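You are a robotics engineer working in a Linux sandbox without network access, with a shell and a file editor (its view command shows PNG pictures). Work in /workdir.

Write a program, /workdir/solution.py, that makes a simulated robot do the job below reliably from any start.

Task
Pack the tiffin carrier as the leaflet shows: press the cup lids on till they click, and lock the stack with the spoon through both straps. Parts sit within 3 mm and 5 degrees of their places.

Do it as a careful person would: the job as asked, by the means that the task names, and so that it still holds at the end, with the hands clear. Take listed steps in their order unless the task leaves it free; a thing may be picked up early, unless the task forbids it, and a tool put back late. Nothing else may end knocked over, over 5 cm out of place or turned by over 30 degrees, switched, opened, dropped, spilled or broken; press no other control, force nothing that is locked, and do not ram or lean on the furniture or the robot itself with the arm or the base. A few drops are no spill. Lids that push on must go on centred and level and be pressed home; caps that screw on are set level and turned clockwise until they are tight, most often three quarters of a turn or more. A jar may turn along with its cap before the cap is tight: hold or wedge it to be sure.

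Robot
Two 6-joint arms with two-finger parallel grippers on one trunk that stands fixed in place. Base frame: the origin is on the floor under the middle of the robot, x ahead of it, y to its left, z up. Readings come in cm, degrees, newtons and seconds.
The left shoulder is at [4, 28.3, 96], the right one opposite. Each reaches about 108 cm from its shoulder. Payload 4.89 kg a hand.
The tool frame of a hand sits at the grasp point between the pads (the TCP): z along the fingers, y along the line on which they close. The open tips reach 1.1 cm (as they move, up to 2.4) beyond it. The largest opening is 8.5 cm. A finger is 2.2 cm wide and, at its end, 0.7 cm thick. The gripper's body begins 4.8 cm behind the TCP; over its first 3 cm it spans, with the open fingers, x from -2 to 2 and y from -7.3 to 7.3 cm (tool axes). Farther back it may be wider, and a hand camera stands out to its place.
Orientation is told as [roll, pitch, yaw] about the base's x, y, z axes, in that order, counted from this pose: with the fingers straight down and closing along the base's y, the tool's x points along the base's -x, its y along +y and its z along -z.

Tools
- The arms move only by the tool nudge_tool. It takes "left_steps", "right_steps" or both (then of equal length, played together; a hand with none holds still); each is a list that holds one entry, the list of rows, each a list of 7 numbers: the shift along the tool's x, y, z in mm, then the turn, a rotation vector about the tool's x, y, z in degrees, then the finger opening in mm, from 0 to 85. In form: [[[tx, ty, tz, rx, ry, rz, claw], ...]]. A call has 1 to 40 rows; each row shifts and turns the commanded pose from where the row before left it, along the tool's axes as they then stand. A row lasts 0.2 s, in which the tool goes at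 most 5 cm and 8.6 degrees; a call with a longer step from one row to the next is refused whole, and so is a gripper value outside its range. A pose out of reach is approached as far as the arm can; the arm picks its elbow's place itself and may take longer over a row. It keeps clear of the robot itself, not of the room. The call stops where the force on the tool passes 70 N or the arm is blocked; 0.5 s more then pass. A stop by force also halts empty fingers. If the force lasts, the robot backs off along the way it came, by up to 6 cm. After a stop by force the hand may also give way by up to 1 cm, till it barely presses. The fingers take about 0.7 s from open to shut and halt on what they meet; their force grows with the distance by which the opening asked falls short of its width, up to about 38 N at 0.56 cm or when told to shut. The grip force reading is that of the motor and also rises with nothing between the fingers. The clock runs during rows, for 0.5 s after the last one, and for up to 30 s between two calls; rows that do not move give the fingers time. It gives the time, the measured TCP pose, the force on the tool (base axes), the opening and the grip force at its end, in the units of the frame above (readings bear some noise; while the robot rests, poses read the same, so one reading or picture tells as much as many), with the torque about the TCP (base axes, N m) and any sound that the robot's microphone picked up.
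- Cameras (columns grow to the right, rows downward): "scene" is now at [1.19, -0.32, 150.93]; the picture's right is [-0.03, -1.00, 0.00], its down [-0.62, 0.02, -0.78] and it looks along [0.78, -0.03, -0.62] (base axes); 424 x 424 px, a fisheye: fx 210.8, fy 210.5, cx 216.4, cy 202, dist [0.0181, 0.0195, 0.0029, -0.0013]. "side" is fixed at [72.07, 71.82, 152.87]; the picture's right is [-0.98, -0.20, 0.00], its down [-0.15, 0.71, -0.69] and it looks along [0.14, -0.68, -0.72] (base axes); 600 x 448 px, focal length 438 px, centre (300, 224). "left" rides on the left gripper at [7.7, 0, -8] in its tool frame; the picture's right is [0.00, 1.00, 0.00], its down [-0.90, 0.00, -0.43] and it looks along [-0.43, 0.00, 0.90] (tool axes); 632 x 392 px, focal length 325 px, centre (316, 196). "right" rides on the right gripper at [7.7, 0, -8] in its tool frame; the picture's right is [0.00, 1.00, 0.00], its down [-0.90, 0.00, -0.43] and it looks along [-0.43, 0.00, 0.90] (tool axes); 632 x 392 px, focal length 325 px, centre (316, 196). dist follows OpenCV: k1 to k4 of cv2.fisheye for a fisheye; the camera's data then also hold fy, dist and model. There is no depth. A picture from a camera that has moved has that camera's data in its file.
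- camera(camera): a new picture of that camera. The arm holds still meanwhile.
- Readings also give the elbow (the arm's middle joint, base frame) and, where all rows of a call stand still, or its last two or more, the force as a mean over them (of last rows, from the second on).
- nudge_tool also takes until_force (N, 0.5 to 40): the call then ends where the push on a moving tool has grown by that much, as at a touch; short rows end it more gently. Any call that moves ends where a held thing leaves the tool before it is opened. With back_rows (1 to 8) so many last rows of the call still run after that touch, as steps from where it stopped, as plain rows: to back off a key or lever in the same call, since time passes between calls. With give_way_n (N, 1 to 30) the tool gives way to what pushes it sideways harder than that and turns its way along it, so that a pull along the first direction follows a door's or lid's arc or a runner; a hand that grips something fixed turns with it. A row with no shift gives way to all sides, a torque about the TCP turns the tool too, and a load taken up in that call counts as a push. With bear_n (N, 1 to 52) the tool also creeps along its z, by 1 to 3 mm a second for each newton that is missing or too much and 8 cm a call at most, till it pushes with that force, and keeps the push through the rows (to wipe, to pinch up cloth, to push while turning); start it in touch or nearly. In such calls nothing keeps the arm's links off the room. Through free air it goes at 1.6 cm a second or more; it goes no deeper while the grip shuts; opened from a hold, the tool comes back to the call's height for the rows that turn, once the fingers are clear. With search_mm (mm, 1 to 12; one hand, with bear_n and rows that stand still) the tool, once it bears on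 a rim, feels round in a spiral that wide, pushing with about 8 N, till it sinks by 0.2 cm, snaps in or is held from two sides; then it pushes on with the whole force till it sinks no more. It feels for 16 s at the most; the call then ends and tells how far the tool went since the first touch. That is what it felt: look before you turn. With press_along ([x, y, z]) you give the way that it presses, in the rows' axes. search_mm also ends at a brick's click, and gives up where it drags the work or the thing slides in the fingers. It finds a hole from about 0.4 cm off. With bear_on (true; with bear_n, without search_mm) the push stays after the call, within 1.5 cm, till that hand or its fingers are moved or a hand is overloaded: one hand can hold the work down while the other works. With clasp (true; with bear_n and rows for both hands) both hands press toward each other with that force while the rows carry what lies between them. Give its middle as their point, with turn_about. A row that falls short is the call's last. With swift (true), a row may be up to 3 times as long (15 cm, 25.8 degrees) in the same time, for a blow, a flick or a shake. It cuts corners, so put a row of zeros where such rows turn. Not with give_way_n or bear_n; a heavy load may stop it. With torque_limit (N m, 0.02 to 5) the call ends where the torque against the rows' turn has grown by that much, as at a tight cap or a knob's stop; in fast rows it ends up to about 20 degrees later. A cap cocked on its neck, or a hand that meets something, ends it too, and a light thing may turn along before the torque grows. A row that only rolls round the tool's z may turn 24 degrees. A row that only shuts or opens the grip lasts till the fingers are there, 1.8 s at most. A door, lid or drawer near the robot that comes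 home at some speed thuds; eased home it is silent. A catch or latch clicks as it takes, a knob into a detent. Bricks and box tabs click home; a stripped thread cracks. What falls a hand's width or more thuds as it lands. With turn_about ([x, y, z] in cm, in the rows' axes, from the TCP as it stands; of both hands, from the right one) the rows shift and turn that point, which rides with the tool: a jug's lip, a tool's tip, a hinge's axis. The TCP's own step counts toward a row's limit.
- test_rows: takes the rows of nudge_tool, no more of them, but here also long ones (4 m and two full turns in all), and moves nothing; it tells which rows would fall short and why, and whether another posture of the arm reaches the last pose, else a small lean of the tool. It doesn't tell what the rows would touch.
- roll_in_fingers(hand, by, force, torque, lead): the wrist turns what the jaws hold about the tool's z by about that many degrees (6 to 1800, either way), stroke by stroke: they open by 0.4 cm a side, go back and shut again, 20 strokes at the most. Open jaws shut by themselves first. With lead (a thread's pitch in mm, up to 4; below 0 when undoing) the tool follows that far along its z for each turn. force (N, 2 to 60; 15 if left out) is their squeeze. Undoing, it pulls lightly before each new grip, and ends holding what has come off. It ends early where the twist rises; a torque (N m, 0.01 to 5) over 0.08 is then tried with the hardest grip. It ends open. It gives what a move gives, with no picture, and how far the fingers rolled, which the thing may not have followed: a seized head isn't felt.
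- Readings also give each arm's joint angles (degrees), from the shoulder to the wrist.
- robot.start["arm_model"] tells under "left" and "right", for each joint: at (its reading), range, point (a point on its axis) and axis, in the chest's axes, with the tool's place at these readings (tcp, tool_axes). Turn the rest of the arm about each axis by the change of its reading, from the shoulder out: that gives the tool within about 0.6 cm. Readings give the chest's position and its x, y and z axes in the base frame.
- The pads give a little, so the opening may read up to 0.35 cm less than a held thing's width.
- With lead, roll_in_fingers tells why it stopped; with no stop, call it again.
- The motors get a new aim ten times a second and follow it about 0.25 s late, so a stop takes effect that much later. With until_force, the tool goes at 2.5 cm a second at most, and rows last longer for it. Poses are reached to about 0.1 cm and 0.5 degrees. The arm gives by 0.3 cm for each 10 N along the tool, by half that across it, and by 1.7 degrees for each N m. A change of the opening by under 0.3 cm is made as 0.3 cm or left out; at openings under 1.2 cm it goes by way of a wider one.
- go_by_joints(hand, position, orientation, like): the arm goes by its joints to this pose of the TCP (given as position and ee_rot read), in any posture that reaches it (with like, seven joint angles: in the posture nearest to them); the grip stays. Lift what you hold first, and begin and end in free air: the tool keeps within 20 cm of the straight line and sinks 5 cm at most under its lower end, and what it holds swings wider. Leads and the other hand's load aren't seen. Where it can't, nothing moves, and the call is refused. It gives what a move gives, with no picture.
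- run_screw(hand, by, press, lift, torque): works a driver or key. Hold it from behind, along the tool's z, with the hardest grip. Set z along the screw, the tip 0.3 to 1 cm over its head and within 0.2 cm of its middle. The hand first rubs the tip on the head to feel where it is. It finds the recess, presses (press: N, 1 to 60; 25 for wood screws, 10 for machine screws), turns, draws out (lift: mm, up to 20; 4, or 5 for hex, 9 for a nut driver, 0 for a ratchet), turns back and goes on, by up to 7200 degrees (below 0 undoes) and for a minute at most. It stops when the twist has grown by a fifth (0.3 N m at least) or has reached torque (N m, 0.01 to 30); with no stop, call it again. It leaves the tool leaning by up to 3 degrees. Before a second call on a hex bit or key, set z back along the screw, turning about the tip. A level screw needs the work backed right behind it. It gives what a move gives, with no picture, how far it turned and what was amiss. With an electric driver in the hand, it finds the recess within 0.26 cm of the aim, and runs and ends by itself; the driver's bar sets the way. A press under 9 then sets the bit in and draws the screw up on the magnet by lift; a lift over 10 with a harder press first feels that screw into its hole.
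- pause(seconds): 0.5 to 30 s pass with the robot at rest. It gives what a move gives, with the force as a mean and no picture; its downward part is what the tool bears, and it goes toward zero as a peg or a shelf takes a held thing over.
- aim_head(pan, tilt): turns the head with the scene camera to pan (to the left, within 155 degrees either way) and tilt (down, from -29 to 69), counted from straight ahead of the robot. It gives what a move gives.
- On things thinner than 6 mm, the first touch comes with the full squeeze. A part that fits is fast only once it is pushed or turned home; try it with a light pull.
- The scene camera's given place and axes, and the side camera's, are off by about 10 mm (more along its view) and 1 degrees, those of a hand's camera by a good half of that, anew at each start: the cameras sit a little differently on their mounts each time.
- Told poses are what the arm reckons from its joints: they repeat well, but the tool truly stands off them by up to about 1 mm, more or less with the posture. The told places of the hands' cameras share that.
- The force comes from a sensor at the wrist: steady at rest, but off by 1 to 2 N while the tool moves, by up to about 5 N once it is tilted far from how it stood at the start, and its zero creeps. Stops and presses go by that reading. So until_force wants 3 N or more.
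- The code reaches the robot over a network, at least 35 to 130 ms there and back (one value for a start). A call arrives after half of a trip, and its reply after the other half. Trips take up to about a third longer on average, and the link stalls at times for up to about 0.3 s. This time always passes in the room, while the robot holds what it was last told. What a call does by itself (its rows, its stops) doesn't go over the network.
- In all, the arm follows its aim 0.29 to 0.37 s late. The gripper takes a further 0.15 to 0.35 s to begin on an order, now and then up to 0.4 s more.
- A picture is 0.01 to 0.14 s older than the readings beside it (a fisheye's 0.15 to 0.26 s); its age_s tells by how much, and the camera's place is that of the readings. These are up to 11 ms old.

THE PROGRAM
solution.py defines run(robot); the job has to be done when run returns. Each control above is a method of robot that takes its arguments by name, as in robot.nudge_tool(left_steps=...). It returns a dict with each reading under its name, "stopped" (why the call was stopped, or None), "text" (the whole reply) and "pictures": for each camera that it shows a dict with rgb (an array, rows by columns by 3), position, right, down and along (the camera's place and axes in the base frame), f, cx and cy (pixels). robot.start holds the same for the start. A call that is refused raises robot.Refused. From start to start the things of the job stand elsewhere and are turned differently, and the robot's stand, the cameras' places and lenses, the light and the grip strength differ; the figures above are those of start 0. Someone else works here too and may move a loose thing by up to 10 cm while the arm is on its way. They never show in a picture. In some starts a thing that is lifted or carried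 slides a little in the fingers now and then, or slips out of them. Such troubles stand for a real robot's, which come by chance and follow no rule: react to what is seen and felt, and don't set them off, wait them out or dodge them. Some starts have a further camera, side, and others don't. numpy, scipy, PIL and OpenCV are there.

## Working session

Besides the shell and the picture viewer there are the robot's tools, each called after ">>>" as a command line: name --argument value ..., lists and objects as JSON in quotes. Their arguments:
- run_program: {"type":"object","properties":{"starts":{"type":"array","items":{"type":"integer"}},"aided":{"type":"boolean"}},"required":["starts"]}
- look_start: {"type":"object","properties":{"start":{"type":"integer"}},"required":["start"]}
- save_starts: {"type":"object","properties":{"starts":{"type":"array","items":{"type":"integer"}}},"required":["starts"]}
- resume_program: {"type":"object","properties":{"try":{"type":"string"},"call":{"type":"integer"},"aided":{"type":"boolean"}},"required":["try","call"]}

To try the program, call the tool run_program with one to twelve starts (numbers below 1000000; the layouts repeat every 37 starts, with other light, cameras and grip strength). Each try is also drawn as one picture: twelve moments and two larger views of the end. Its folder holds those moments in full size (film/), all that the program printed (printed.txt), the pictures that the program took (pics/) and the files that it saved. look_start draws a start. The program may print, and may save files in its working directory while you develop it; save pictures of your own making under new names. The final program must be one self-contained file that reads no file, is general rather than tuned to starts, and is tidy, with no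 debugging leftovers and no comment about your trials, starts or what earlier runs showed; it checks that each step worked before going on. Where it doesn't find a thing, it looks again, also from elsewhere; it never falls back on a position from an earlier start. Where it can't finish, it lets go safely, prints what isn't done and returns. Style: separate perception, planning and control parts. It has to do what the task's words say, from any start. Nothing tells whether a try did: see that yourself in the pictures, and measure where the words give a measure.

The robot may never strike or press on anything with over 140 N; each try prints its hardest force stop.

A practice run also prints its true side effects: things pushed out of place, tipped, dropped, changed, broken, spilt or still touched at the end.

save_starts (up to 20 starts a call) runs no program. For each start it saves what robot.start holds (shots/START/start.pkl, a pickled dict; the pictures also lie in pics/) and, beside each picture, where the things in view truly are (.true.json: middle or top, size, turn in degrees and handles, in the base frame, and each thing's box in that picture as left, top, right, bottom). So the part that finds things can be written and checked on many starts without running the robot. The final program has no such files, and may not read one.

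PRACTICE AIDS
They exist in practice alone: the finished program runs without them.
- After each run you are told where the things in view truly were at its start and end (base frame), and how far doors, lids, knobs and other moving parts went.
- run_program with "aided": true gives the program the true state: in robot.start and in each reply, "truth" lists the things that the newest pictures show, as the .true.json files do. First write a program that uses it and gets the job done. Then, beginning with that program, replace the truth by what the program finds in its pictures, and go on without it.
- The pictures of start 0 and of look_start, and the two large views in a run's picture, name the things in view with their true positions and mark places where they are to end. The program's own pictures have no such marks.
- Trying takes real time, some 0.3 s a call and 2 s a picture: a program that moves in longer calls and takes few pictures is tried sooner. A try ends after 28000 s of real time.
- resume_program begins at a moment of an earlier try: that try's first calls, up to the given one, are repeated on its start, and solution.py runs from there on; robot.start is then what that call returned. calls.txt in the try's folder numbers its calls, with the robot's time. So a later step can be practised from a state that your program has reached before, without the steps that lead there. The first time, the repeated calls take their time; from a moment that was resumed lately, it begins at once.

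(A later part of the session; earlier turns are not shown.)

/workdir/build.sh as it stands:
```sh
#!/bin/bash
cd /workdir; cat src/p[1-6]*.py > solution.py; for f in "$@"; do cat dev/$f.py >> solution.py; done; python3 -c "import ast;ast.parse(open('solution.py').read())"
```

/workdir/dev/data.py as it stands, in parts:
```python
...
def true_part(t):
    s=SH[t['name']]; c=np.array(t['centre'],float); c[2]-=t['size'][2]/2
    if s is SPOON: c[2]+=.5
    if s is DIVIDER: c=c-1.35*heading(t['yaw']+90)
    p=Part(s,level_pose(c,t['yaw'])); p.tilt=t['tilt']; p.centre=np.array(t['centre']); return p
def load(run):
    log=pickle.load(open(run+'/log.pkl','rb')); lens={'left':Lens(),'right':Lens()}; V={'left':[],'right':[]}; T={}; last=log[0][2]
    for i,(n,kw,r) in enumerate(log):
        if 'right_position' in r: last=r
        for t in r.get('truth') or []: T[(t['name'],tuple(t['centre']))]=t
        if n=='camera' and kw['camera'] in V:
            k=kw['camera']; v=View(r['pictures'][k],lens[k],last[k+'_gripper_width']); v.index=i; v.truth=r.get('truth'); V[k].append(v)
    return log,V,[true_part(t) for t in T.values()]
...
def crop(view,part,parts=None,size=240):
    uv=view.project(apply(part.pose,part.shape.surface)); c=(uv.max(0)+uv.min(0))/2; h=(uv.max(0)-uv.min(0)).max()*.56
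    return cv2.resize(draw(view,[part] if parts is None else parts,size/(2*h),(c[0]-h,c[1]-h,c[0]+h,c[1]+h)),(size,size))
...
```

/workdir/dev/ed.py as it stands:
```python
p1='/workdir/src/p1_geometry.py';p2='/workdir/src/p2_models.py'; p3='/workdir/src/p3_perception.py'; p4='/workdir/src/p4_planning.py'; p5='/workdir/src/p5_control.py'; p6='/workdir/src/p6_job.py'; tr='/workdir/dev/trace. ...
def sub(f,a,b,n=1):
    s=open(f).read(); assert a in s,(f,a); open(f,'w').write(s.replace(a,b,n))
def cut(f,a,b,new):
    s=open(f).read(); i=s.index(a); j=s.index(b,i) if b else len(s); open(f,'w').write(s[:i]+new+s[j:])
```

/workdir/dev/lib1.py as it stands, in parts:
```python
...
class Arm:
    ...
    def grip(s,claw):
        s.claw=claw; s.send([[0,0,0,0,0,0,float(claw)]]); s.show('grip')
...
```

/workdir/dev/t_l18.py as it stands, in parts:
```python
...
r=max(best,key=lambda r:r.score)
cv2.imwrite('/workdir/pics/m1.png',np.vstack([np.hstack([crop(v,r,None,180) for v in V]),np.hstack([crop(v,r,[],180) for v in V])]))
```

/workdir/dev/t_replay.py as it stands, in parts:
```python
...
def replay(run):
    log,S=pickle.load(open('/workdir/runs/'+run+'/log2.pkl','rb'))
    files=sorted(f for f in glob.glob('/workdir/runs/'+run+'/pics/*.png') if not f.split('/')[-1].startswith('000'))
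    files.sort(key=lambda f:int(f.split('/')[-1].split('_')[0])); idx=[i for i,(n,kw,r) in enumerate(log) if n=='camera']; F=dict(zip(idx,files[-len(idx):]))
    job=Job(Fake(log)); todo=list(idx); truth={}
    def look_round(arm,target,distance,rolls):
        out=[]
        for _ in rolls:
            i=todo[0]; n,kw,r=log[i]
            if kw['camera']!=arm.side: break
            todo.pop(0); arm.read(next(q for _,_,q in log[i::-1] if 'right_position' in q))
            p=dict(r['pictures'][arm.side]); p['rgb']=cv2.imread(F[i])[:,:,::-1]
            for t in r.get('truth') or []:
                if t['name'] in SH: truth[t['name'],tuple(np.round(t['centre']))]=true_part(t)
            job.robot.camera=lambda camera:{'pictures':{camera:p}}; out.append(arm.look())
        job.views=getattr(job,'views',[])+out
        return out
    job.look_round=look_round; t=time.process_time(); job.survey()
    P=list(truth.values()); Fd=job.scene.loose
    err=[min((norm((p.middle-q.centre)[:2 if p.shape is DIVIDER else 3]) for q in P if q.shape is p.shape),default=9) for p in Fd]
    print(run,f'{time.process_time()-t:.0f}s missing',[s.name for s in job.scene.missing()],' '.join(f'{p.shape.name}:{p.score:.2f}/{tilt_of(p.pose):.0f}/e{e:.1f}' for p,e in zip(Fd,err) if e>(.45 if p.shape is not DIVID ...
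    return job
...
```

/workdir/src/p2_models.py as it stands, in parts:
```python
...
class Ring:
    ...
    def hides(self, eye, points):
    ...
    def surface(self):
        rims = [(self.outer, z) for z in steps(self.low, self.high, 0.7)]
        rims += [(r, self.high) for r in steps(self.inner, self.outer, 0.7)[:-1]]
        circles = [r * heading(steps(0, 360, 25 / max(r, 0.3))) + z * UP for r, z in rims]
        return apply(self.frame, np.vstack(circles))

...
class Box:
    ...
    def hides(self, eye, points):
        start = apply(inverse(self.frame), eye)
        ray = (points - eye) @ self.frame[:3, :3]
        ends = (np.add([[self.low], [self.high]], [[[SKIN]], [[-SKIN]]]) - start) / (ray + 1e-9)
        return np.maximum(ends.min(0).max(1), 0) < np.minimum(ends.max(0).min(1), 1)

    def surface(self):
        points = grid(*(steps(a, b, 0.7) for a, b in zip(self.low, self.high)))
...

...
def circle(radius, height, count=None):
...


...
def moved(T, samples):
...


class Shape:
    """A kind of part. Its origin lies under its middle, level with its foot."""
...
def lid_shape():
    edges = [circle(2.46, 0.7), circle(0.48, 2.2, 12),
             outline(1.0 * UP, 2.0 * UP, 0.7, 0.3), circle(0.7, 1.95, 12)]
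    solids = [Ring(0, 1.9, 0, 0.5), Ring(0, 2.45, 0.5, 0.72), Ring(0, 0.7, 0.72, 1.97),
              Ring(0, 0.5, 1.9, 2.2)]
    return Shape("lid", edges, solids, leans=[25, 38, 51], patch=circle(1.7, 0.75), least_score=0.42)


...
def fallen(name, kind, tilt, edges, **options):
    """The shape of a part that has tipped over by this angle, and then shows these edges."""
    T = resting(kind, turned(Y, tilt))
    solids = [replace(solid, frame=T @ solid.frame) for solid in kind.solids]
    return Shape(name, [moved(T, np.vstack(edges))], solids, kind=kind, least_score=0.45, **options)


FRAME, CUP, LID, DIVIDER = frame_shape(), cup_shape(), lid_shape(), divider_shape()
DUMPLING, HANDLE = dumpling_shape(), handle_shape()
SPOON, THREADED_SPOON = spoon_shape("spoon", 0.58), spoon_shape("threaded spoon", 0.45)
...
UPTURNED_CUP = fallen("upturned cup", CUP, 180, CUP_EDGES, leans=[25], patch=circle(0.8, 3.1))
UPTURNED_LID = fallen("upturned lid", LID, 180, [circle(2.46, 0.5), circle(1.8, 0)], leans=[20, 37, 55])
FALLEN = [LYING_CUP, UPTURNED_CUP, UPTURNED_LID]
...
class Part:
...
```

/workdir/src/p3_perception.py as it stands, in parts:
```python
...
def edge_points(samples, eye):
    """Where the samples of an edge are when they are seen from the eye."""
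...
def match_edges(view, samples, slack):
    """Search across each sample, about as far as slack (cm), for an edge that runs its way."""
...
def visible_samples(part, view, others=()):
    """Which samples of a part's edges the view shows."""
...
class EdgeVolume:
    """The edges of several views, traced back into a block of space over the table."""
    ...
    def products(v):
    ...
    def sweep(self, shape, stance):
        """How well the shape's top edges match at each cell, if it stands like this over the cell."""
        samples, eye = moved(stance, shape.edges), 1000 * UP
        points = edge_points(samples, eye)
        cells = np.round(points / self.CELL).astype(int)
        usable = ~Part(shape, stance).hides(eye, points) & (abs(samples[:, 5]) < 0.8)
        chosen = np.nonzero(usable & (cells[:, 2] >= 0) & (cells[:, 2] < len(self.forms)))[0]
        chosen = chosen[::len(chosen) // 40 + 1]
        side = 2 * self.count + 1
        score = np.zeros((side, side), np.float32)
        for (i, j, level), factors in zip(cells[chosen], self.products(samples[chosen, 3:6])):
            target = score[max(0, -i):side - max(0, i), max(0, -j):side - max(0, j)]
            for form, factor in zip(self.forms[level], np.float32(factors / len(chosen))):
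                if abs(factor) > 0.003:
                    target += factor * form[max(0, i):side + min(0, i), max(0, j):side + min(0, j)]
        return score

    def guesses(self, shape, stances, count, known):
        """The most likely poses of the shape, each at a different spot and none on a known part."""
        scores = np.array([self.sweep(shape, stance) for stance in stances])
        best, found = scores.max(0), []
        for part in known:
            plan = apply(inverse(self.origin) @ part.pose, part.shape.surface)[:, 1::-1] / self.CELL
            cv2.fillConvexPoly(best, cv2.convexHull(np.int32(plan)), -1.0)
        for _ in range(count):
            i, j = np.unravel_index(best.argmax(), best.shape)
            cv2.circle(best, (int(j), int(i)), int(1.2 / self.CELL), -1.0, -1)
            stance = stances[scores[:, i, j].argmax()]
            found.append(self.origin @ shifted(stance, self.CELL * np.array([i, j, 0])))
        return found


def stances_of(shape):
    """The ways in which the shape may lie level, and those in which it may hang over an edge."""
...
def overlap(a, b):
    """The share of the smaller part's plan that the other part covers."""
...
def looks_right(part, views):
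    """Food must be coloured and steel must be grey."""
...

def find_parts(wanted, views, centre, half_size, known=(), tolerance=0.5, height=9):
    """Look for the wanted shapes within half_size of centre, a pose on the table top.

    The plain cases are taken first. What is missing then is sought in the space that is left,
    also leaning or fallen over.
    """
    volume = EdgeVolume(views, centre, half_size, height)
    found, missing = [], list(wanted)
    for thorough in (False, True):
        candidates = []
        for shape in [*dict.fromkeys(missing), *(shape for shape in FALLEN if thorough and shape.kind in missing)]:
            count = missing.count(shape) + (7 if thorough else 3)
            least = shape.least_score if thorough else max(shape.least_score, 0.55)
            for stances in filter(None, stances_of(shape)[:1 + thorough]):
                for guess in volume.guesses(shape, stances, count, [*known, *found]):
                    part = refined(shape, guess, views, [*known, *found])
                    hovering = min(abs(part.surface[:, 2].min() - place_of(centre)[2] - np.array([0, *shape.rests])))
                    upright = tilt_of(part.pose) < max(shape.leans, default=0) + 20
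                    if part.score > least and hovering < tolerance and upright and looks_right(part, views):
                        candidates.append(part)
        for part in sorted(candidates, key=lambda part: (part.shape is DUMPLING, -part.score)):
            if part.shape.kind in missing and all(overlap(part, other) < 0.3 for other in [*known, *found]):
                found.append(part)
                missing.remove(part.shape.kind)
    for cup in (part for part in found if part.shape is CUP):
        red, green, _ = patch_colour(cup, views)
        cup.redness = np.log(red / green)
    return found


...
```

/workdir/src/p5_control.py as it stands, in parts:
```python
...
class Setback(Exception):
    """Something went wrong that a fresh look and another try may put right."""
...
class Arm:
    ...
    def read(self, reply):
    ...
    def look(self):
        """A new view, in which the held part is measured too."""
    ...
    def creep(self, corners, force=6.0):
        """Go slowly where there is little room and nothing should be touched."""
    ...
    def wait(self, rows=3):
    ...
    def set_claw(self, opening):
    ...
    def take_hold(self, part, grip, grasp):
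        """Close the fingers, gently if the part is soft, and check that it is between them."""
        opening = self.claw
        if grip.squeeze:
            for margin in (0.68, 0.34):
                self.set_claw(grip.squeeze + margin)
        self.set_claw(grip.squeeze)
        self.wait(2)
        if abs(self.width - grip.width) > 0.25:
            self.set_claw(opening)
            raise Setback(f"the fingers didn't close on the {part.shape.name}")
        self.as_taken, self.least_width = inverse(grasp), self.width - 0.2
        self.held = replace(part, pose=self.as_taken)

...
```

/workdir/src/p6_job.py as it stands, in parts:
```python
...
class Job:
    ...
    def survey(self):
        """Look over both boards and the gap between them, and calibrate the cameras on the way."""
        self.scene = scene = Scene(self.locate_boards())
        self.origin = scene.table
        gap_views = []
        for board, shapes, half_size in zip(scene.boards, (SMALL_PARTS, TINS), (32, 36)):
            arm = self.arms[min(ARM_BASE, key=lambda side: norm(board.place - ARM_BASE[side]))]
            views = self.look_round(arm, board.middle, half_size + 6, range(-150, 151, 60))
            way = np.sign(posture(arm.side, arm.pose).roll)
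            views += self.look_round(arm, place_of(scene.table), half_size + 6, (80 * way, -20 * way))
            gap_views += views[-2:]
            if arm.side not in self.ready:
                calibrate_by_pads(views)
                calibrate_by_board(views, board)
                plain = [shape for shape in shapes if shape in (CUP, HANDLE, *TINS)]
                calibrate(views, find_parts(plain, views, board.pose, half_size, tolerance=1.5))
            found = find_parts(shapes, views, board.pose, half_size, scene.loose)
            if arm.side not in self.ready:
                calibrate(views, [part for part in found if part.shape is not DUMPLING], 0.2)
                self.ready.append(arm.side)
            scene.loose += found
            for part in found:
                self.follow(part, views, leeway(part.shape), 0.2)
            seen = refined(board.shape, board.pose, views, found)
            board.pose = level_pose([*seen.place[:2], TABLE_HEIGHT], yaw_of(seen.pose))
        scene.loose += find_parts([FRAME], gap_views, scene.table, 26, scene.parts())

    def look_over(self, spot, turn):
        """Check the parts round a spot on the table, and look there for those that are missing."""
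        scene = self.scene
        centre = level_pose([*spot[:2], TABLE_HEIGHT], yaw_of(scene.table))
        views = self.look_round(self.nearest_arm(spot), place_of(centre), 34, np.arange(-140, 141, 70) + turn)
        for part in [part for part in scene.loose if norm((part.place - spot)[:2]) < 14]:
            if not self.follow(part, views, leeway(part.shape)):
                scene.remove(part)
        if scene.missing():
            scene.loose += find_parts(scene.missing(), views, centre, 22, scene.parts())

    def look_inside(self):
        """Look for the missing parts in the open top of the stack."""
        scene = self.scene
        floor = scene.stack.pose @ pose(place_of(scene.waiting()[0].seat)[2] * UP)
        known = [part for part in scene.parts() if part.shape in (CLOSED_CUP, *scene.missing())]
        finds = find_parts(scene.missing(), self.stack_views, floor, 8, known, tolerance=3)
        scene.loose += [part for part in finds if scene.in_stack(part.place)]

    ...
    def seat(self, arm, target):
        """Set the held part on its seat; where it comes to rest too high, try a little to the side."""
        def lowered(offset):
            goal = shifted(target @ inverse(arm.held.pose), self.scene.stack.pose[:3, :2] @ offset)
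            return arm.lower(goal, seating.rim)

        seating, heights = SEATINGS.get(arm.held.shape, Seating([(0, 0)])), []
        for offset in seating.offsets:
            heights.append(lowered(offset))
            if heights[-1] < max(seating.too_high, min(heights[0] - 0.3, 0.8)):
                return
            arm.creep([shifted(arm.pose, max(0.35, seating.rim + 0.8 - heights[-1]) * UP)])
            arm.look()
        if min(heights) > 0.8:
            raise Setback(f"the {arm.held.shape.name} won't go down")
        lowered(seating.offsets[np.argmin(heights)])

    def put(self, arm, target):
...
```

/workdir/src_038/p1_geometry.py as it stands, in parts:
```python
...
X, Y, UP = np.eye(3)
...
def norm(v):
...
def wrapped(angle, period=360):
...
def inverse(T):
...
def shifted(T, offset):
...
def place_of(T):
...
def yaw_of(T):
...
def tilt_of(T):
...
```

```bash
cd /workdir; cat > dev/t_cands.py <<'E'
_LIB=True
exec(open('/workdir/dev/t_replay.py').read())
_refined=refined; C=[]
def refined(shape,guess,views,known):
    r=_refined(shape,guess,views,known); C.append((r,views,list(known))); return r
def feats(r,views,known):
    Q=np.full((len(views),len(r.shape.edges)),np.nan); D=np.zeros((len(views),len(r.shape.edges)))
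    for k,v in enumerate(views):
        ch=visible_samples(r,v,known)
        if ch.sum()>=8:
            m=match_edges(v,moved(r.pose,r.shape.edges[ch]),.06); Q[k,ch]=m.quality
    seen=~np.isnan(Q); q=np.nan_to_num(Q); n=seen.any(1)
    pv=q.sum(1)[n]/seen.sum(1)[n]
    d=r.shape.edges[:,3:6]; flat=abs(d[:,2])<.5; ang=np.degrees(np.arctan2(d[:,1],d[:,0]))
    sec=[]
    for a in range(0,180,15):
        w=flat&(abs(wrapped(ang-a,180))<30)
        sec.append(q[:,w].sum()/(seen[:,w].sum()+5))
    return f's {r.score:.2f} n {n.sum()} worstview {np.sort(pv)[:2].mean():.2f} med {np.median(pv):.2f} sector {min(sec):.2f}'
for run in sys.argv[1:]:
    C.clear(); job=replay(run); sc=job.scene
    log,S=pickle.load(open('/workdir/runs/'+run+'/log2.pkl','rb')); T=[true_part(t) for n,kw,r in log[:40] for t in r.get('truth') or [] if t['name'] in SH]
    seen=[]; nf=0
    for r,views,known in sorted(C,key=lambda c:-c[0].score):
        if r.shape.kind not in (LID,CUP) or r.score<r.shape.least_score-.03 or not looks_right(r,views): continue
        if any(q.shape is r.shape and norm(q.place-r.place)<1.5 for q in seen): continue
        seen.append(r)
        true=any(q.shape is r.shape and norm((q.centre-r.middle)[:2])<1 for q in T) or any(q.shape is r.shape and norm(q.place-r.place)<.7 and q.score>.55 for q in sc.loose)
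        onpart=any(norm((q.centre-r.middle)[:2])<q.shape.radius+1 for q in T)
        if (true and (r.score<.58)) or (not true and not onpart and (nf:=nf+1)<5):
            print('  ','TRUE ' if true else 'false',r.shape.name,r.place,f'tilt {tilt_of(r.pose):.0f}',feats(r,views,known))
E
OMP_NUM_THREADS=1 python3 dev/t_cands.py 043_start18 038_start4 029_start22 > /tmp/a.txt 2>&1 & OMP_NUM_THREADS=1 python3 dev/t_cands.py 029_start5 029_start10 029_start8 > /tmp/b.txt 2>&1; wait; cat /tmp/a.txt /tmp/b.txt | cut -c1-200
```

```text
043_start18 21s missing [] lid:0.57/0/e12.3 upturned lid:0.50/55/e9.0 cover:0.66/15/e0.1
   TRUE  lid [ 73.81 -47.06  75.6 ] tilt 0 s 0.57 n 7 worstview 0.49 med 0.55 sector 0.51
   false upturned lid [ 91.01 -69.91  74.99] tilt 55 s 0.50 n 4 worstview 0.22 med 0.37 sector 0.37
   false upturned lid [ 83.94 -69.62  75.4 ] tilt 55 s 0.47 n 4 worstview 0.23 med 0.36 sector 0.30
   TRUE  lid [ 74.05 -28.4   75.59] tilt 52 s 0.47 n 8 worstview 0.32 med 0.50 sector 0.41
   false upturned lid [ 88.77 -69.72  75.26] tilt 55 s 0.45 n 4 worstview 0.24 med 0.36 sector 0.26
038_start4 21s missing [] lid:0.63/0/e9.3 lid:0.53/38/e0.2 cover:0.66/16/e0.3
   TRUE  lid [ 80.79 -17.65  75.  ] tilt 38 s 0.53 n 8 worstview 0.41 med 0.57 sector 0.49
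   false upturned lid [ 86.52 -59.77  75.1 ] tilt 58 s 0.49 n 4 worstview 0.32 med 0.38 sector 0.31
   false lid [ 91.06 -60.8   74.91] tilt 37 s 0.39 n 4 worstview 0.30 med 0.52 sector 0.33
029_start22 24s missing [] lid:0.57/0/e13.3 cup:0.57/34/e0.1 divider:0.47/21/e1.3 cover:0.65/15/e0.3
   TRUE  cup [ 70.07 -22.86  75.15] tilt 34 s 0.57 n 8 worstview 0.44 med 0.55 sector 0.52
   TRUE  lid [ 79.07 -43.84  75.6 ] tilt 0 s 0.57 n 7 worstview 0.46 med 0.59 sector 0.57
   TRUE  lid [ 97.26 -52.53  75.6 ] tilt 0 s 0.56 n 6 worstview 0.50 med 0.58 sector 0.52
   TRUE  cup [ 69.67 -41.91  75.13] tilt 25 s 0.43 n 6 worstview 0.37 med 0.47 sector 0.31
   TRUE  cup [ 69.56 -49.04  75.1 ] tilt 30 s 0.41 n 6 worstview 0.34 med 0.39 sector 0.26
029_start5 20s missing [] upturned lid:0.50/55/e9.0
   false upturned lid [ 86.64 -60.06  74.95] tilt 55 s 0.51 n 4 worstview 0.32 med 0.34 sector 0.35
   false upturned lid [ 91.7  -60.11  74.9 ] tilt 55 s 0.51 n 4 worstview 0.32 med 0.36 sector 0.32
   false upturned lid [ 89.28 -60.05  74.96] tilt 55 s 0.51 n 4 worstview 0.32 med 0.37 sector 0.31
   false lid [ 88.83 -61.61  74.09] tilt 43 s 0.46 n 4 worstview 0.31 med 0.53 sector 0.38
029_start10 20s missing ['spoon'] lid:0.60/0/e16.1 divider:0.60/23/e1.3 lid:0.50/39/e0.1
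   false upturned lid [ 74.46 -60.64  74.26] tilt 57 s 0.52 n 4 worstview 0.38 med 0.53 sector 0.40
   TRUE  lid [ 74.29 -17.88  75.2 ] tilt 39 s 0.50 n 8 worstview 0.27 med 0.57 sector 0.49
   false upturned lid [ 87.23 -60.12  74.97] tilt 56 s 0.49 n 4 worstview 0.26 med 0.32 sector 0.31
   false upturned lid [ 85.12 -60.26  74.77] tilt 56 s 0.49 n 3 worstview 0.25 med 0.33 sector 0.33
   false lid [ 90.39 -61.03  75.04] tilt 36 s 0.44 n 4 worstview 0.32 med 0.54 sector 0.32
029_start8 20s missing [] lid:0.62/0/e10.9 cup:0.51/37/e0.1
   TRUE  cup [ 74.61 -48.94  75.34] tilt 37 s 0.51 n 6 worstview 0.41 med 0.49 sector 0.44
   TRUE  cup [ 64.36 -29.22  75.09] tilt 28 s 0.46 n 7 worstview 0.26 med 0.49 sector 0.24
   TRUE  cup [ 65.54 -20.07  75.12] tilt 26 s 0.44 n 8 worstview 0.27 med 0.44 sector 0.29
```

```bash
cd /workdir; cat > dev/t_rank.py <<'E'
_LIB=True
exec(open('/workdir/dev/t_replay.py').read())
def sweep2(self,shape,stance,parts):
    samples, eye = moved(stance, shape.edges), 1000 * UP
    points = edge_points(samples, eye)
    cells = np.round(points / self.CELL).astype(int)
    usable = ~Part(shape, stance).hides(eye, points) & (abs(samples[:, 5]) < 0.8)
    chosen = np.nonzero(usable & (cells[:, 2] >= 0) & (cells[:, 2] < len(self.forms)))[0]
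    chosen = chosen[::len(chosen) // 40 + 1]
    side = 2 * self.count + 1
    groups=np.int32(np.degrees(np.arctan2(samples[chosen,4],samples[chosen,3]))%180//(180/parts))%parts
    score = np.zeros((parts,side, side), np.float32); n=np.bincount(groups,minlength=parts)
    for g,(i, j, level), factors in zip(groups,cells[chosen], self.products(samples[chosen, 3:6])):
        target = score[g,max(0, -i):side - max(0, i), max(0, -j):side - max(0, j)]
        for form, factor in zip(self.forms[level], np.float32(factors / n[g])):
            if abs(factor) > 0.003:
                target += factor * form[max(0, i):side + min(0, i), max(0, j):side + min(0, j)]
    return score.min(0)
_sweep=EdgeVolume.sweep
for run in sys.argv[1:]:
    job=replay(run); V=job.views[:8]; sc=job.scene
    log,S=pickle.load(open('/workdir/runs/'+run+'/log2.pkl','rb')); T={(t['name'],tuple(np.round(t['centre']))):true_part(t) for n,kw,r in log[:40] for t in r.get('truth') or [] if t['name'] in SH}.values()
    vol=EdgeVolume(V,sc.boards[0].pose,32,9)
    for q in T:
        if 8<q.tilt and q.shape in (LID,CUP,DIVIDER):
            known=[p for p in sc.loose if norm(p.middle-q.centre)>2.5 and p.shape not in FALLEN]; out=[]
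            for parts in (0,2,3,4):
                EdgeVolume.sweep=_sweep if not parts else lambda s,a,b:sweep2(s,a,b,parts)
                G=vol.guesses(q.shape,stances_of(q.shape)[1],40,known)
                out.append(next((k for k,g in enumerate(G) if norm((Part(q.shape,g).middle-q.centre)[:2])<2 and refined(q.shape,g,V,known).score>.44),None))
            EdgeVolume.sweep=_sweep
            print('   ',q.shape.name,q.tilt,'rank',out)
E
OMP_NUM_THREADS=1 python3 dev/t_rank.py 043_start18 038_start4 029_start22 029_start2 > /tmp/a.txt 2>&1 & OMP_NUM_THREADS=1 python3 dev/t_rank.py 029_start5 029_start10 029_start8 029_start36 > /tmp/b.txt 2>&1; wait; cat /tmp/a.txt /tmp/b.txt | cut -c1-200
```

```text
043_start18 21s missing [] lid:0.57/0/e12.3 upturned lid:0.50/55/e9.0 cover:0.66/15/e0.1
    lid 51 rank [12, 2, 0, 0]
038_start4 20s missing [] lid:0.63/0/e9.3 lid:0.53/38/e0.2 cover:0.66/16/e0.3
    lid 38 rank [1, 0, 0, 0]
029_start22 24s missing [] lid:0.57/0/e13.3 cup:0.57/34/e0.1 divider:0.47/21/e1.3 cover:0.65/15/e0.3
    divider 22 rank [0, 0, 0, 0]
    cup 32 rank [0, 0, 0, 0]
029_start2 16s missing [] lid:0.65/0/e9.4 divider:0.61/20/e1.4
    divider 21 rank [0, 0, 0, 2]
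029_start5 21s missing [] upturned lid:0.50/55/e9.0
029_start10 22s missing ['spoon'] lid:0.60/0/e16.1 divider:0.60/23/e1.3 lid:0.50/39/e0.1
    divider 24 rank [0, 0, 0, None]
    lid 38 rank [0, 0, 0, 0]
029_start8 19s missing [] lid:0.62/0/e10.9 cup:0.51/37/e0.1
    cup 36 rank [2, 1, 2, 3]
029_start36 19s missing [] lid:0.65/0/e8.6 divider:0.63/20/e1.2 deep tin:0.66/17/e0.2 deep tin:0.63/15/e0.1
    divider 21 rank [0, 0, 1, 1]
```

```bash
cd /workdir; cat > /tmp/e.py <<'E'
exec(open('/workdir/dev/ed.py').read())
sub(p3,'''        side = 2 * self.count + 1
        score = np.zeros((side, side), np.float32)
        for (i, j, level), factors in zip(cells[chosen], self.products(samples[chosen, 3:6])):
            target = score[max(0, -i):side - max(0, i), max(0, -j):side - max(0, j)]
            for form, factor in zip(self.forms[level], np.float32(factors / len(chosen))):
                if abs(factor) > 0.003:
                    target += factor * form[max(0, i):side + min(0, i), max(0, j):side + min(0, j)]
        return score
''','''        ways = np.degrees(np.arctan2(samples[chosen, 4], samples[chosen, 3])) % 180
        groups = [chosen] if shape.period else [chosen[ways // 60 == k] for k in range(3)]
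        return np.min([self.mean_form(cells[group], samples[group, 3:6]) for group in groups if len(group)], axis=0)

    def mean_form(self, offsets, directions):
        """For each cell of the floor, how well edges at these offsets from it run in these directions."""
        side = 2 * self.count + 1
        score = np.zeros((side, side), np.float32)
        for (i, j, level), factors in zip(offsets, self.products(directions)):
            target = score[max(0, -i):side - max(0, i), max(0, -j):side - max(0, j)]
            for form, factor in zip(self.forms[level], np.float32(factors)):
                if abs(factor) > 0.1:
                    target += factor * form[max(0, i):side + min(0, i), max(0, j):side + min(0, j)]
        return score / len(offsets)
''')
sub(p3,'''        """How well the shape's top edges match at each cell, if it stands like this over the cell."""
''','''        """How well the shape's top edges match at each cell, if it stands like this over the cell.

        A round shape has to match in all directions, so that straight edges don't pass for it.
        """
''')
sub(p3,'''def find_parts(wanted, views, centre, half_size, known=(), tolerance=0.5, height=9):
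    """Look for the wanted shapes within half_size of centre, a pose on the table top.

    The plain cases are taken first. What is missing then is sought in the space that is left,
    also leaning or fallen over.
    """
''','''def could_rest(part, floor, props, tolerance):
    """Whether the part stands on the floor or a board, and has one of the props to lean on if it leans."""
    lowest, tilt = part.surface[:, 2].min() - floor, tilt_of(part.pose)
    propped = any(norm(prop.surface - part.middle).min() < part.shape.size + 3 for prop in props)
    steepest = max(part.shape.leans, default=0) * propped + 20
    return min(abs(lowest - np.array([0, *part.shape.rests]))) < tolerance and tilt < steepest


def find_parts(wanted, views, centre, half_size, known=(), props=(), tolerance=0.5, height=9):
    """Look for the wanted shapes within half_size of centre, a pose on the table top.

    The plain cases are taken first. What is missing then is sought in the space that is left,
    also fallen over, or leaning on a known part or one of the props.
    """
''')
sub(p3,'''                    hovering = min(abs(part.surface[:, 2].min() - place_of(centre)[2] - np.array([0, *shape.rests])))
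                    upright = tilt_of(part.pose) < max(shape.leans, default=0) + 20
                    if part.score > least and hovering < tolerance and upright and looks_right(part, views):
''','''                    resting = could_rest(part, place_of(centre)[2], [*props, *known, *found], tolerance)
                    if part.score > least and resting and looks_right(part, views):
''')
sub(p3,"resting = could_rest","stable = could_rest"); sub(p3,"least and resting and","least and stable and")
sub(p6,"half_size, scene.loose)","half_size, scene.loose, [board])")
sub(p6,"views, centre, 22, scene.parts())","views, centre, 22, scene.parts(), scene.boards)")
sub(p6,"floor, 8, known, tolerance=3)","floor, 8, known, [scene.stack], tolerance=3)")
sub(p2,"[circle(2.46, 0.5), circle(1.8, 0)], leans=[20, 37, 55])","[circle(2.46, 0.5), circle(1.8, 0)], leans=[20, 37, 55],\n                      patch=circle(1.0, 2.3))")
sub(p2,'''    return Shape(name, [moved(T, np.vstack(edges))], solids, kind=kind, least_score=0.45, **options)''','''    return Shape(name, [moved(T, np.vstack(edges))], solids, kind=kind, **{"least_score": 0.45, **options})''')
sub(p2,"patch=circle(1.0, 2.3))","patch=circle(1.0, 2.3), least_score=0.53)")
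E
python3 /tmp/e.py; cat > /tmp/f.py <<'E'
_LIB=True
exec(open('/workdir/dev/t_replay.py').read())
_refined=refined
def refined(shape,guess,views,known):
    r=_refined(shape,guess,views,known)
    if shape is SPOON: print(place_of(guess),round(yaw_of(guess)),'->',r.place,round(yaw_of(r.pose)),round(tilt_of(r.pose),1),round(r.score,2),r.surface[:,2].min().round(2))
    return r
job=replay('029_start10')
log,S=pickle.load(open('/workdir/runs/029_start10/log2.pkl','rb')); print({(t['name'],tuple(t['centre']),t['yaw']) for n,kw,r in log[:40] for t in r.get('truth') or [] if 'spoon' in t['name']})
E
OMP_NUM_THREADS=1 python3 /tmp/f.py > /tmp/a.txt 2>&1 & OMP_NUM_THREADS=1 python3 dev/t_replay.py 029_start5 043_start18 > /tmp/b.txt 2>&1; wait; cat /tmp/a.txt /tmp/b.txt; head -3 runs/029_start10/out.txt | cut -c1-200
```

```text
[ 78.77 -63.45  74.3 ] 180 -> [ 84.18 -63.72  74.02] 179 5.0 0.41 73.67
[ 77.27 -63.53  74.3 ] 180 -> [ 82.7  -63.79  73.92] -180 4.5 0.44 73.82
[ 81.12 -62.43  75.9 ] 3 -> [ 83.01 -62.77  75.29] -3 17.3 0.47 74.23
[ 84.41 -62.26  75.9 ] 3 -> [ 82.18 -62.78  75.3 ] -177 14.8 0.47 74.27
[ 78.77 -63.45  74.3 ] 180 -> [ 84.18 -63.72  74.02] 179 5.0 0.41 73.67
[ 77.27 -63.53  74.3 ] 180 -> [ 82.7  -63.79  73.92] -180 4.5 0.44 73.82
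[ 81.12 -62.43  75.9 ] 3 -> [ 83.01 -62.77  75.29] -3 17.3 0.47 74.23
[ 84.41 -62.26  75.9 ] 3 -> [ 82.18 -62.78  75.3 ] -177 14.8 0.47 74.27
[ 82.91 -62.33  75.9 ] 3 -> [ 85.08 -62.78  75.28] -3 17.4 0.46 74.21
[ 85.63 -62.49  75.9 ] 3 -> [ 82.99 -62.67  75.45] -2 15.2 0.45 74.58
[ 79.89 -61.89  75.9 ] 1 -> [ 81.7  -61.76  75.67] 0 13.5 0.44 75.28
[ 87.12 -62.41  75.9 ] 3 -> [ 81.87 -62.77  75.33] -177 13.9 0.47 74.35
029_start10 19s missing ['spoon'] lid:0.60/0/e16.1 divider:0.61/23/e1.3 lid:0.50/39/e0.1
{('locking spoon', (93.3, -30.0, 76.7), -90.0)}
029_start5 18s missing [] lid:0.43/49/e10.9
043_start18 19s missing [] lid:0.56/0/e12.3 lid:0.47/52/e0.1 cover:0.66/15/e0.1
[38] survey missing ['spoon'] [0.48, 0.33] 
    {'left': array([-0.12,  0.1 , -1.21, -0.02,  0.25,  0.09]), 'right': array([ 0.22, -0.12,  0.33,  0.06, -0.29,  0.19])} 
    handle:0.75/0 cup:0.73/0 cup:0.73/0 cup:0.72/0 lid:0.68/0 lid:0.62/0 dumpling:0.76/0 dumpling:0.73/0 dumpling:0.71/0 divider:0.61/23 lid:0.50/39 deep tin:0.63/0 deep tin:0.61/0 flatbread tin:0.62/
```

```bash
cd /workdir; cat > /tmp/e.py <<'E'
exec(open('/workdir/dev/ed.py').read())
sub(p3,'''            cv2.circle(best, (int(j), int(i)), int(1.2 / self.CELL), -1.0, -1)
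            stance = stances[scores[:, i, j].argmax()]
            found.append(self.origin @ shifted(stance, self.CELL * np.array([i, j, 0])))
''','''            T = shifted(stances[scores[:, i, j].argmax()], self.CELL * np.array([i, j, 0]))
            for doubt in (np.eye(4), *shape.doubts):
                cv2.circle(best, np.int32(place_of(T @ doubt)[1::-1] / self.CELL + 0.5), int(1.2 / self.CELL), -1.0, -1)
            found.append(self.origin @ T)
''')
E
python3 /tmp/e.py; cat > /tmp/g.py <<'E'
_LIB=True
exec(open('/workdir/dev/t_replay.py').read())
job=replay('029_start5'); V=job.views[:8]
r=[p for p in job.scene.loose if p.shape is LID and tilt_of(p.pose)>20][0]; print(r.place)
cv2.imwrite('/workdir/pics/m1.png',np.vstack([np.hstack([crop(v,r,None,180) for v in V]),np.hstack([crop(v,r,[],180) for v in V])]))
E
OMP_NUM_THREADS=1 python3 /tmp/f.py > /tmp/a.txt 2>&1 & OMP_NUM_THREADS=1 python3 /tmp/g.py > /tmp/b.txt 2>&1; wait; cat /tmp/a.txt /tmp/b.txt
```

```text
[ 78.77 -63.45  74.3 ] 180 -> [ 84.18 -63.72  74.02] 179 5.0 0.41 73.67
[ 84.41 -62.26  75.9 ] 3 -> [ 82.18 -62.78  75.3 ] -177 14.8 0.47 74.27
[ 84.65 -61.04  76.8 ] 1 -> [ 85.72 -61.14  76.58] -1 20.6 0.43 75.67
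[ 93.53 -29.93  76.8 ] -92 -> [ 93.26 -29.91  76.88] -90 3.2 0.74 76.79
029_start10 18s missing [] lid:0.60/0/e16.1 divider:0.60/23/e1.3 lid:0.50/39/e0.1
{('locking spoon', (93.3, -30.0, 76.7), -90.0)}
029_start5 20s missing [] lid:0.43/49/e10.9
<string>:23: RuntimeWarning: invalid value encountered in divide
<string>:23: RuntimeWarning: invalid value encountered in cast
[ 74.01 -48.17  75.5 ]
```

View /workdir/pics/m1.png

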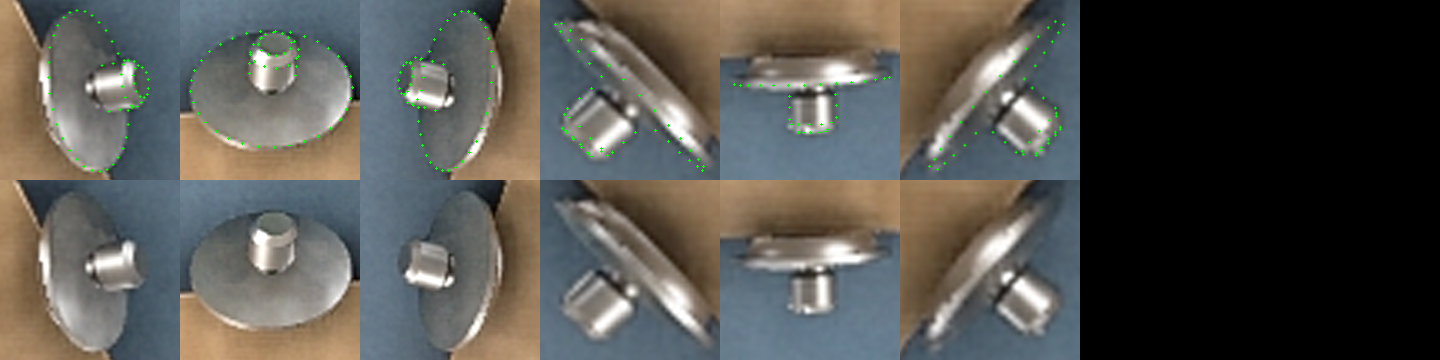

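```bash
cd /workdir; cat > dev/t_cands.py <<'E'
_LIB=True
exec(open('/workdir/dev/t_replay.py').read())
_cr=could_rest; C=[]; _refined=refined; LAST=[]
def refined(shape,guess,views,known):
    LAST[:]=[views]; return _refined(shape,guess,views,known)
def could_rest(part,*a):
    r=_cr(part,*a)
    if r and part.score>.3 and looks_right(part,LAST[0]): C.append(part)
    return r
_fp=find_parts
def find_parts(wanted,views,centre,half,known=(),props=(),**k):
    F=_fp(wanted,views,centre,half,known,props,**k)
    if props and CUP in wanted:   # now look for things that aren't there
        C.clear(); G=_fp([CUP,LID,DIVIDER,DUMPLING,SPOON,HANDLE],views,centre,half,[*known,*F],props,**k); best={}
        for p in C:
            if all(overlap(p,o)<.3 for o in F) and p.score>best.get(p.shape.name,(0,))[0]: best[p.shape.name]=(p.score,tilt_of(p.pose))
        print('   ghosts',[g.shape.name for g in G],' '.join(f'{k}:{s:.2f}/{t:.0f}' for k,(s,t) in best.items()))
    return F
for run in sys.argv[1:]: replay(run)
E
OMP_NUM_THREADS=1 python3 dev/t_cands.py 043_start18 038_start4 029_start22 029_start2 029_start1 029_start11 029_start12 038_start13 > /tmp/a.txt 2>&1 & OMP_NUM_THREADS=1 python3 dev/t_cands.py 029_start5 029_start10 029_start8 029_start36 029_start9 038_start14 038_start15 038_start16 > /tmp/b.txt 2>&1; wait; cat /tmp/a.txt /tmp/b.txt | cut -c1-200
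```

```text
   ghosts [] handle:0.31/2 spoon:0.34/5
043_start18 28s missing [] lid:0.56/0/e12.3 lid:0.47/52/e0.1 cover:0.66/15/e0.1
   ghosts [] handle:0.39/1
038_start4 29s missing [] lid:0.63/0/e9.3 lid:0.53/38/e0.2 cover:0.66/16/e0.3
   ghosts [] spoon:0.39/16 handle:0.32/3 lying cup:0.33/10
029_start22 35s missing [] lid:0.57/0/e13.3 cup:0.57/34/e0.1 divider:0.47/21/e1.3 cover:0.64/15/e0.3
   ghosts [] spoon:0.43/14
029_start2 26s missing [] lid:0.65/0/e9.4 divider:0.61/20/e1.4
   ghosts [] spoon:0.41/15 handle:0.42/6
029_start1 22s missing [] lid:0.61/0/e8.0
   ghosts [] spoon:0.42/12
029_start11 27s missing [] lid:0.59/0/e8.6 divider:0.58/16/e1.3 flatbread tin:0.67/16/e0.2
   ghosts [] spoon:0.48/14 handle:0.38/2 lying cup:0.42/14
029_start12 27s missing [] lid:0.65/0/e8.4 divider:0.65/23/e1.1 flatbread tin:0.61/16/e0.2
   ghosts [] spoon:0.43/17
038_start13 29s missing [] lid:0.64/0/e8.0 deep tin:0.70/16/e0.1
   ghosts [] spoon:0.43/11 lying cup:0.36/6
029_start5 29s missing [] lid:0.43/49/e10.9
   ghosts [] spoon:0.47/15 handle:0.31/3
029_start10 27s missing [] lid:0.60/0/e16.1 divider:0.60/23/e1.3 lid:0.50/39/e0.1
   ghosts [] spoon:0.43/14
029_start8 31s missing [] lid:0.62/0/e10.9 cup:0.51/37/e0.1
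   ghosts [] spoon:0.43/12
029_start36 29s missing [] lid:0.65/0/e8.6 divider:0.63/20/e1.2 deep tin:0.66/17/e0.2 deep tin:0.63/15/e0.1
   ghosts [] lying cup:0.33/3
029_start9 29s missing [] lid:0.61/0/e13.1
   ghosts [] spoon:0.44/19 handle:0.33/3 lying cup:0.31/6
038_start14 25s missing [] lid:0.56/0/e15.3
   ghosts [] spoon:0.40/18 handle:0.37/1
038_start15 29s missing [] lid:0.53/0/e7.8 divider:0.49/0/e1.4
   ghosts [] spoon:0.39/18
038_start16 32s missing [] lid:0.67/0/e8.1 flatbread tin:0.65/16/e0.4 cover:0.65/16/e0.4
```

```bash
cd /workdir; cat > /tmp/e.py <<'E'
exec(open('/workdir/dev/ed.py').read())
sub(p2,"patch=circle(1.7, 0.75), least_score=0.42)","patch=circle(1.7, 0.75), least_score=0.39)")
E
python3 /tmp/e.py; cat dev/dumps.py | head -30; OMP_NUM_THREADS=1 python3 dev/dumps.py 2>&1 | tail -40 | cut -c1-200
```

```text
import sys,pickle,glob
for run in sorted(g for a in sys.argv[1:] for g in glob.glob(f'/workdir/runs/{a}*')):
    try: log,S=pickle.load(open(run+'/log2.pkl','rb'))
    except Exception: continue
    out=[];cur=None
    for n,kw,r in log:
        if n!='nudge_tool': continue
        s='right' if 'right_steps' in kw else 'left'; c=kw[s+'_steps'][0][0][6]
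        if abs(c-36.6)<.01:
            if cur is None: cur=[]; out.append(cur)
            cur.append((r[s+'_gripper_width'],r[s+'_grip_force'],'L' if 'left the tool' in (r['stopped'] or '') else ''))
        else: cur=None
    print(run[14:],' | '.join(' '.join(f'{w:.2f}/{g:.0f}{l}' for w,g,l in c[:3])+f' max{max(g for _,g,_ in c):.0f}' for c in out))
```

```bash
cd /workdir; OMP_NUM_THREADS=1 python3 dev/dumps.py 038 04 2>&1 | cut -c1-230; grep -l "dumpling slipped\|close on the dumpling" runs/0[34]*/out.txt runs/029*/out.txt
```

```text
038_start0 3.72/2 3.69/1 3.69/2 max2 | 3.63/2 3.63/2 3.63/1 max2 | 3.60/2 3.60/2 3.60/2 max3
038_start11 
038_start12 3.67/1 3.67/1 3.67/1 max1 | 3.73/1 3.73/2 3.73/1 max2 | 4.67/0 3.81/6L 3.67/0L max6 | 3.73/0 3.73/0 3.73/0 max0 | 3.65/1 3.65/0 3.65/0 max1
038_start13 3.70/1 3.70/1 3.70/0 max1 | 3.73/1 3.73/1 3.73/1 max2 | 3.73/1 3.73/1 3.73/0 max1 | 3.70/1 3.70/1 3.70/0 max2
038_start14 
038_start15 3.71/1 3.71/1 3.67/1 max2 | 3.71/1 3.71/1 3.71/1 max1 | 4.05/0 3.81/4L 3.71/1 max4
038_start16 3.72/1 3.72/1 3.72/1 max2 | 3.34/15 3.76/0L 3.76/0 max15 | 3.72/2 3.69/1 3.69/1 max2
038_start18 
038_start2 3.67/0 3.67/1 3.67/1 max1 | 3.60/2 3.60/1 3.60/1 max2 | 4.55/0 3.76/0L 3.76/0 max1
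038_start22 3.85/3L 3.67/1 3.67/1 max3 | 4.65/0 3.81/3L 3.71/1 max3 | 3.71/2 3.71/1 3.71/1 max2
038_start36 3.72/2 3.67/1 3.67/1 max2 | 3.63/2 3.63/2 3.61/1 max2 | 3.72/1L 3.72/0 3.72/1 max2
038_start4 
040_start4 3.61/1 3.61/2 3.61/2 max2 | 3.68/1 3.68/1 3.68/1 max2 | 3.68/1 3.68/1 3.68/1 max1
041_start14 3.80/0 3.83/0L 3.64/0 max0 | 3.47/0 3.76/1L 3.73/0 max1 | 3.67/1 3.67/1 3.67/1 max1 | 3.53/5 4.64/0L max5 | 3.37/19 3.67/0L 3.73/0 max19 | 3.73/2 3.73/1 3.73/2 max2 | 4.64/0L 3.73/1 3.73/1 max1
042_start0 
042_start1 
042_start18 
043_start1 
043_start14 
043_start18 
runs/041_start14/out.txt
runs/029_start0/out.txt
```

```bash
cd /workdir; cat > /tmp/e.py <<'E'
exec(open('/workdir/dev/ed.py').read())
sub(p5,'''        self.wait(2)
        if abs(self.width - grip.width) > 0.25:
            self.set_claw(opening)
            raise Setback(f"the fingers didn't close on the {part.shape.name}")
        self.as_taken, self.least_width = inverse(grasp), self.width - 0.2
''','''        for _ in range(4):
            self.wait(2)
            if abs(self.width - grip.width) < 0.25:
                break
        else:
            self.set_claw(opening)
            raise Setback(f"the fingers didn't close on the {part.shape.name}")
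        self.as_taken, self.least_width = inverse(grasp), 0.0 if grip.squeeze else self.width - 0.2
''')
sub(p6,'''            arm.creep([shifted(arm.pose, max(0.35, seating.rim + 0.8 - heights[-1]) * UP)])
            arm.look()
''','''            arm.creep([shifted(arm.pose, max(0.35, seating.rim + 0.8 - heights[-1]) * UP)])
            before = arm.held.pose
            arm.look()
            if tilt_of(inverse(before) @ arm.held.pose) > 10:
                raise Setback(f"the {arm.held.shape.name} has swung in the fingers")
''')
E
python3 /tmp/e.py; ./build.sh trace; cp -r src src_044
```

```text
(no output)
```

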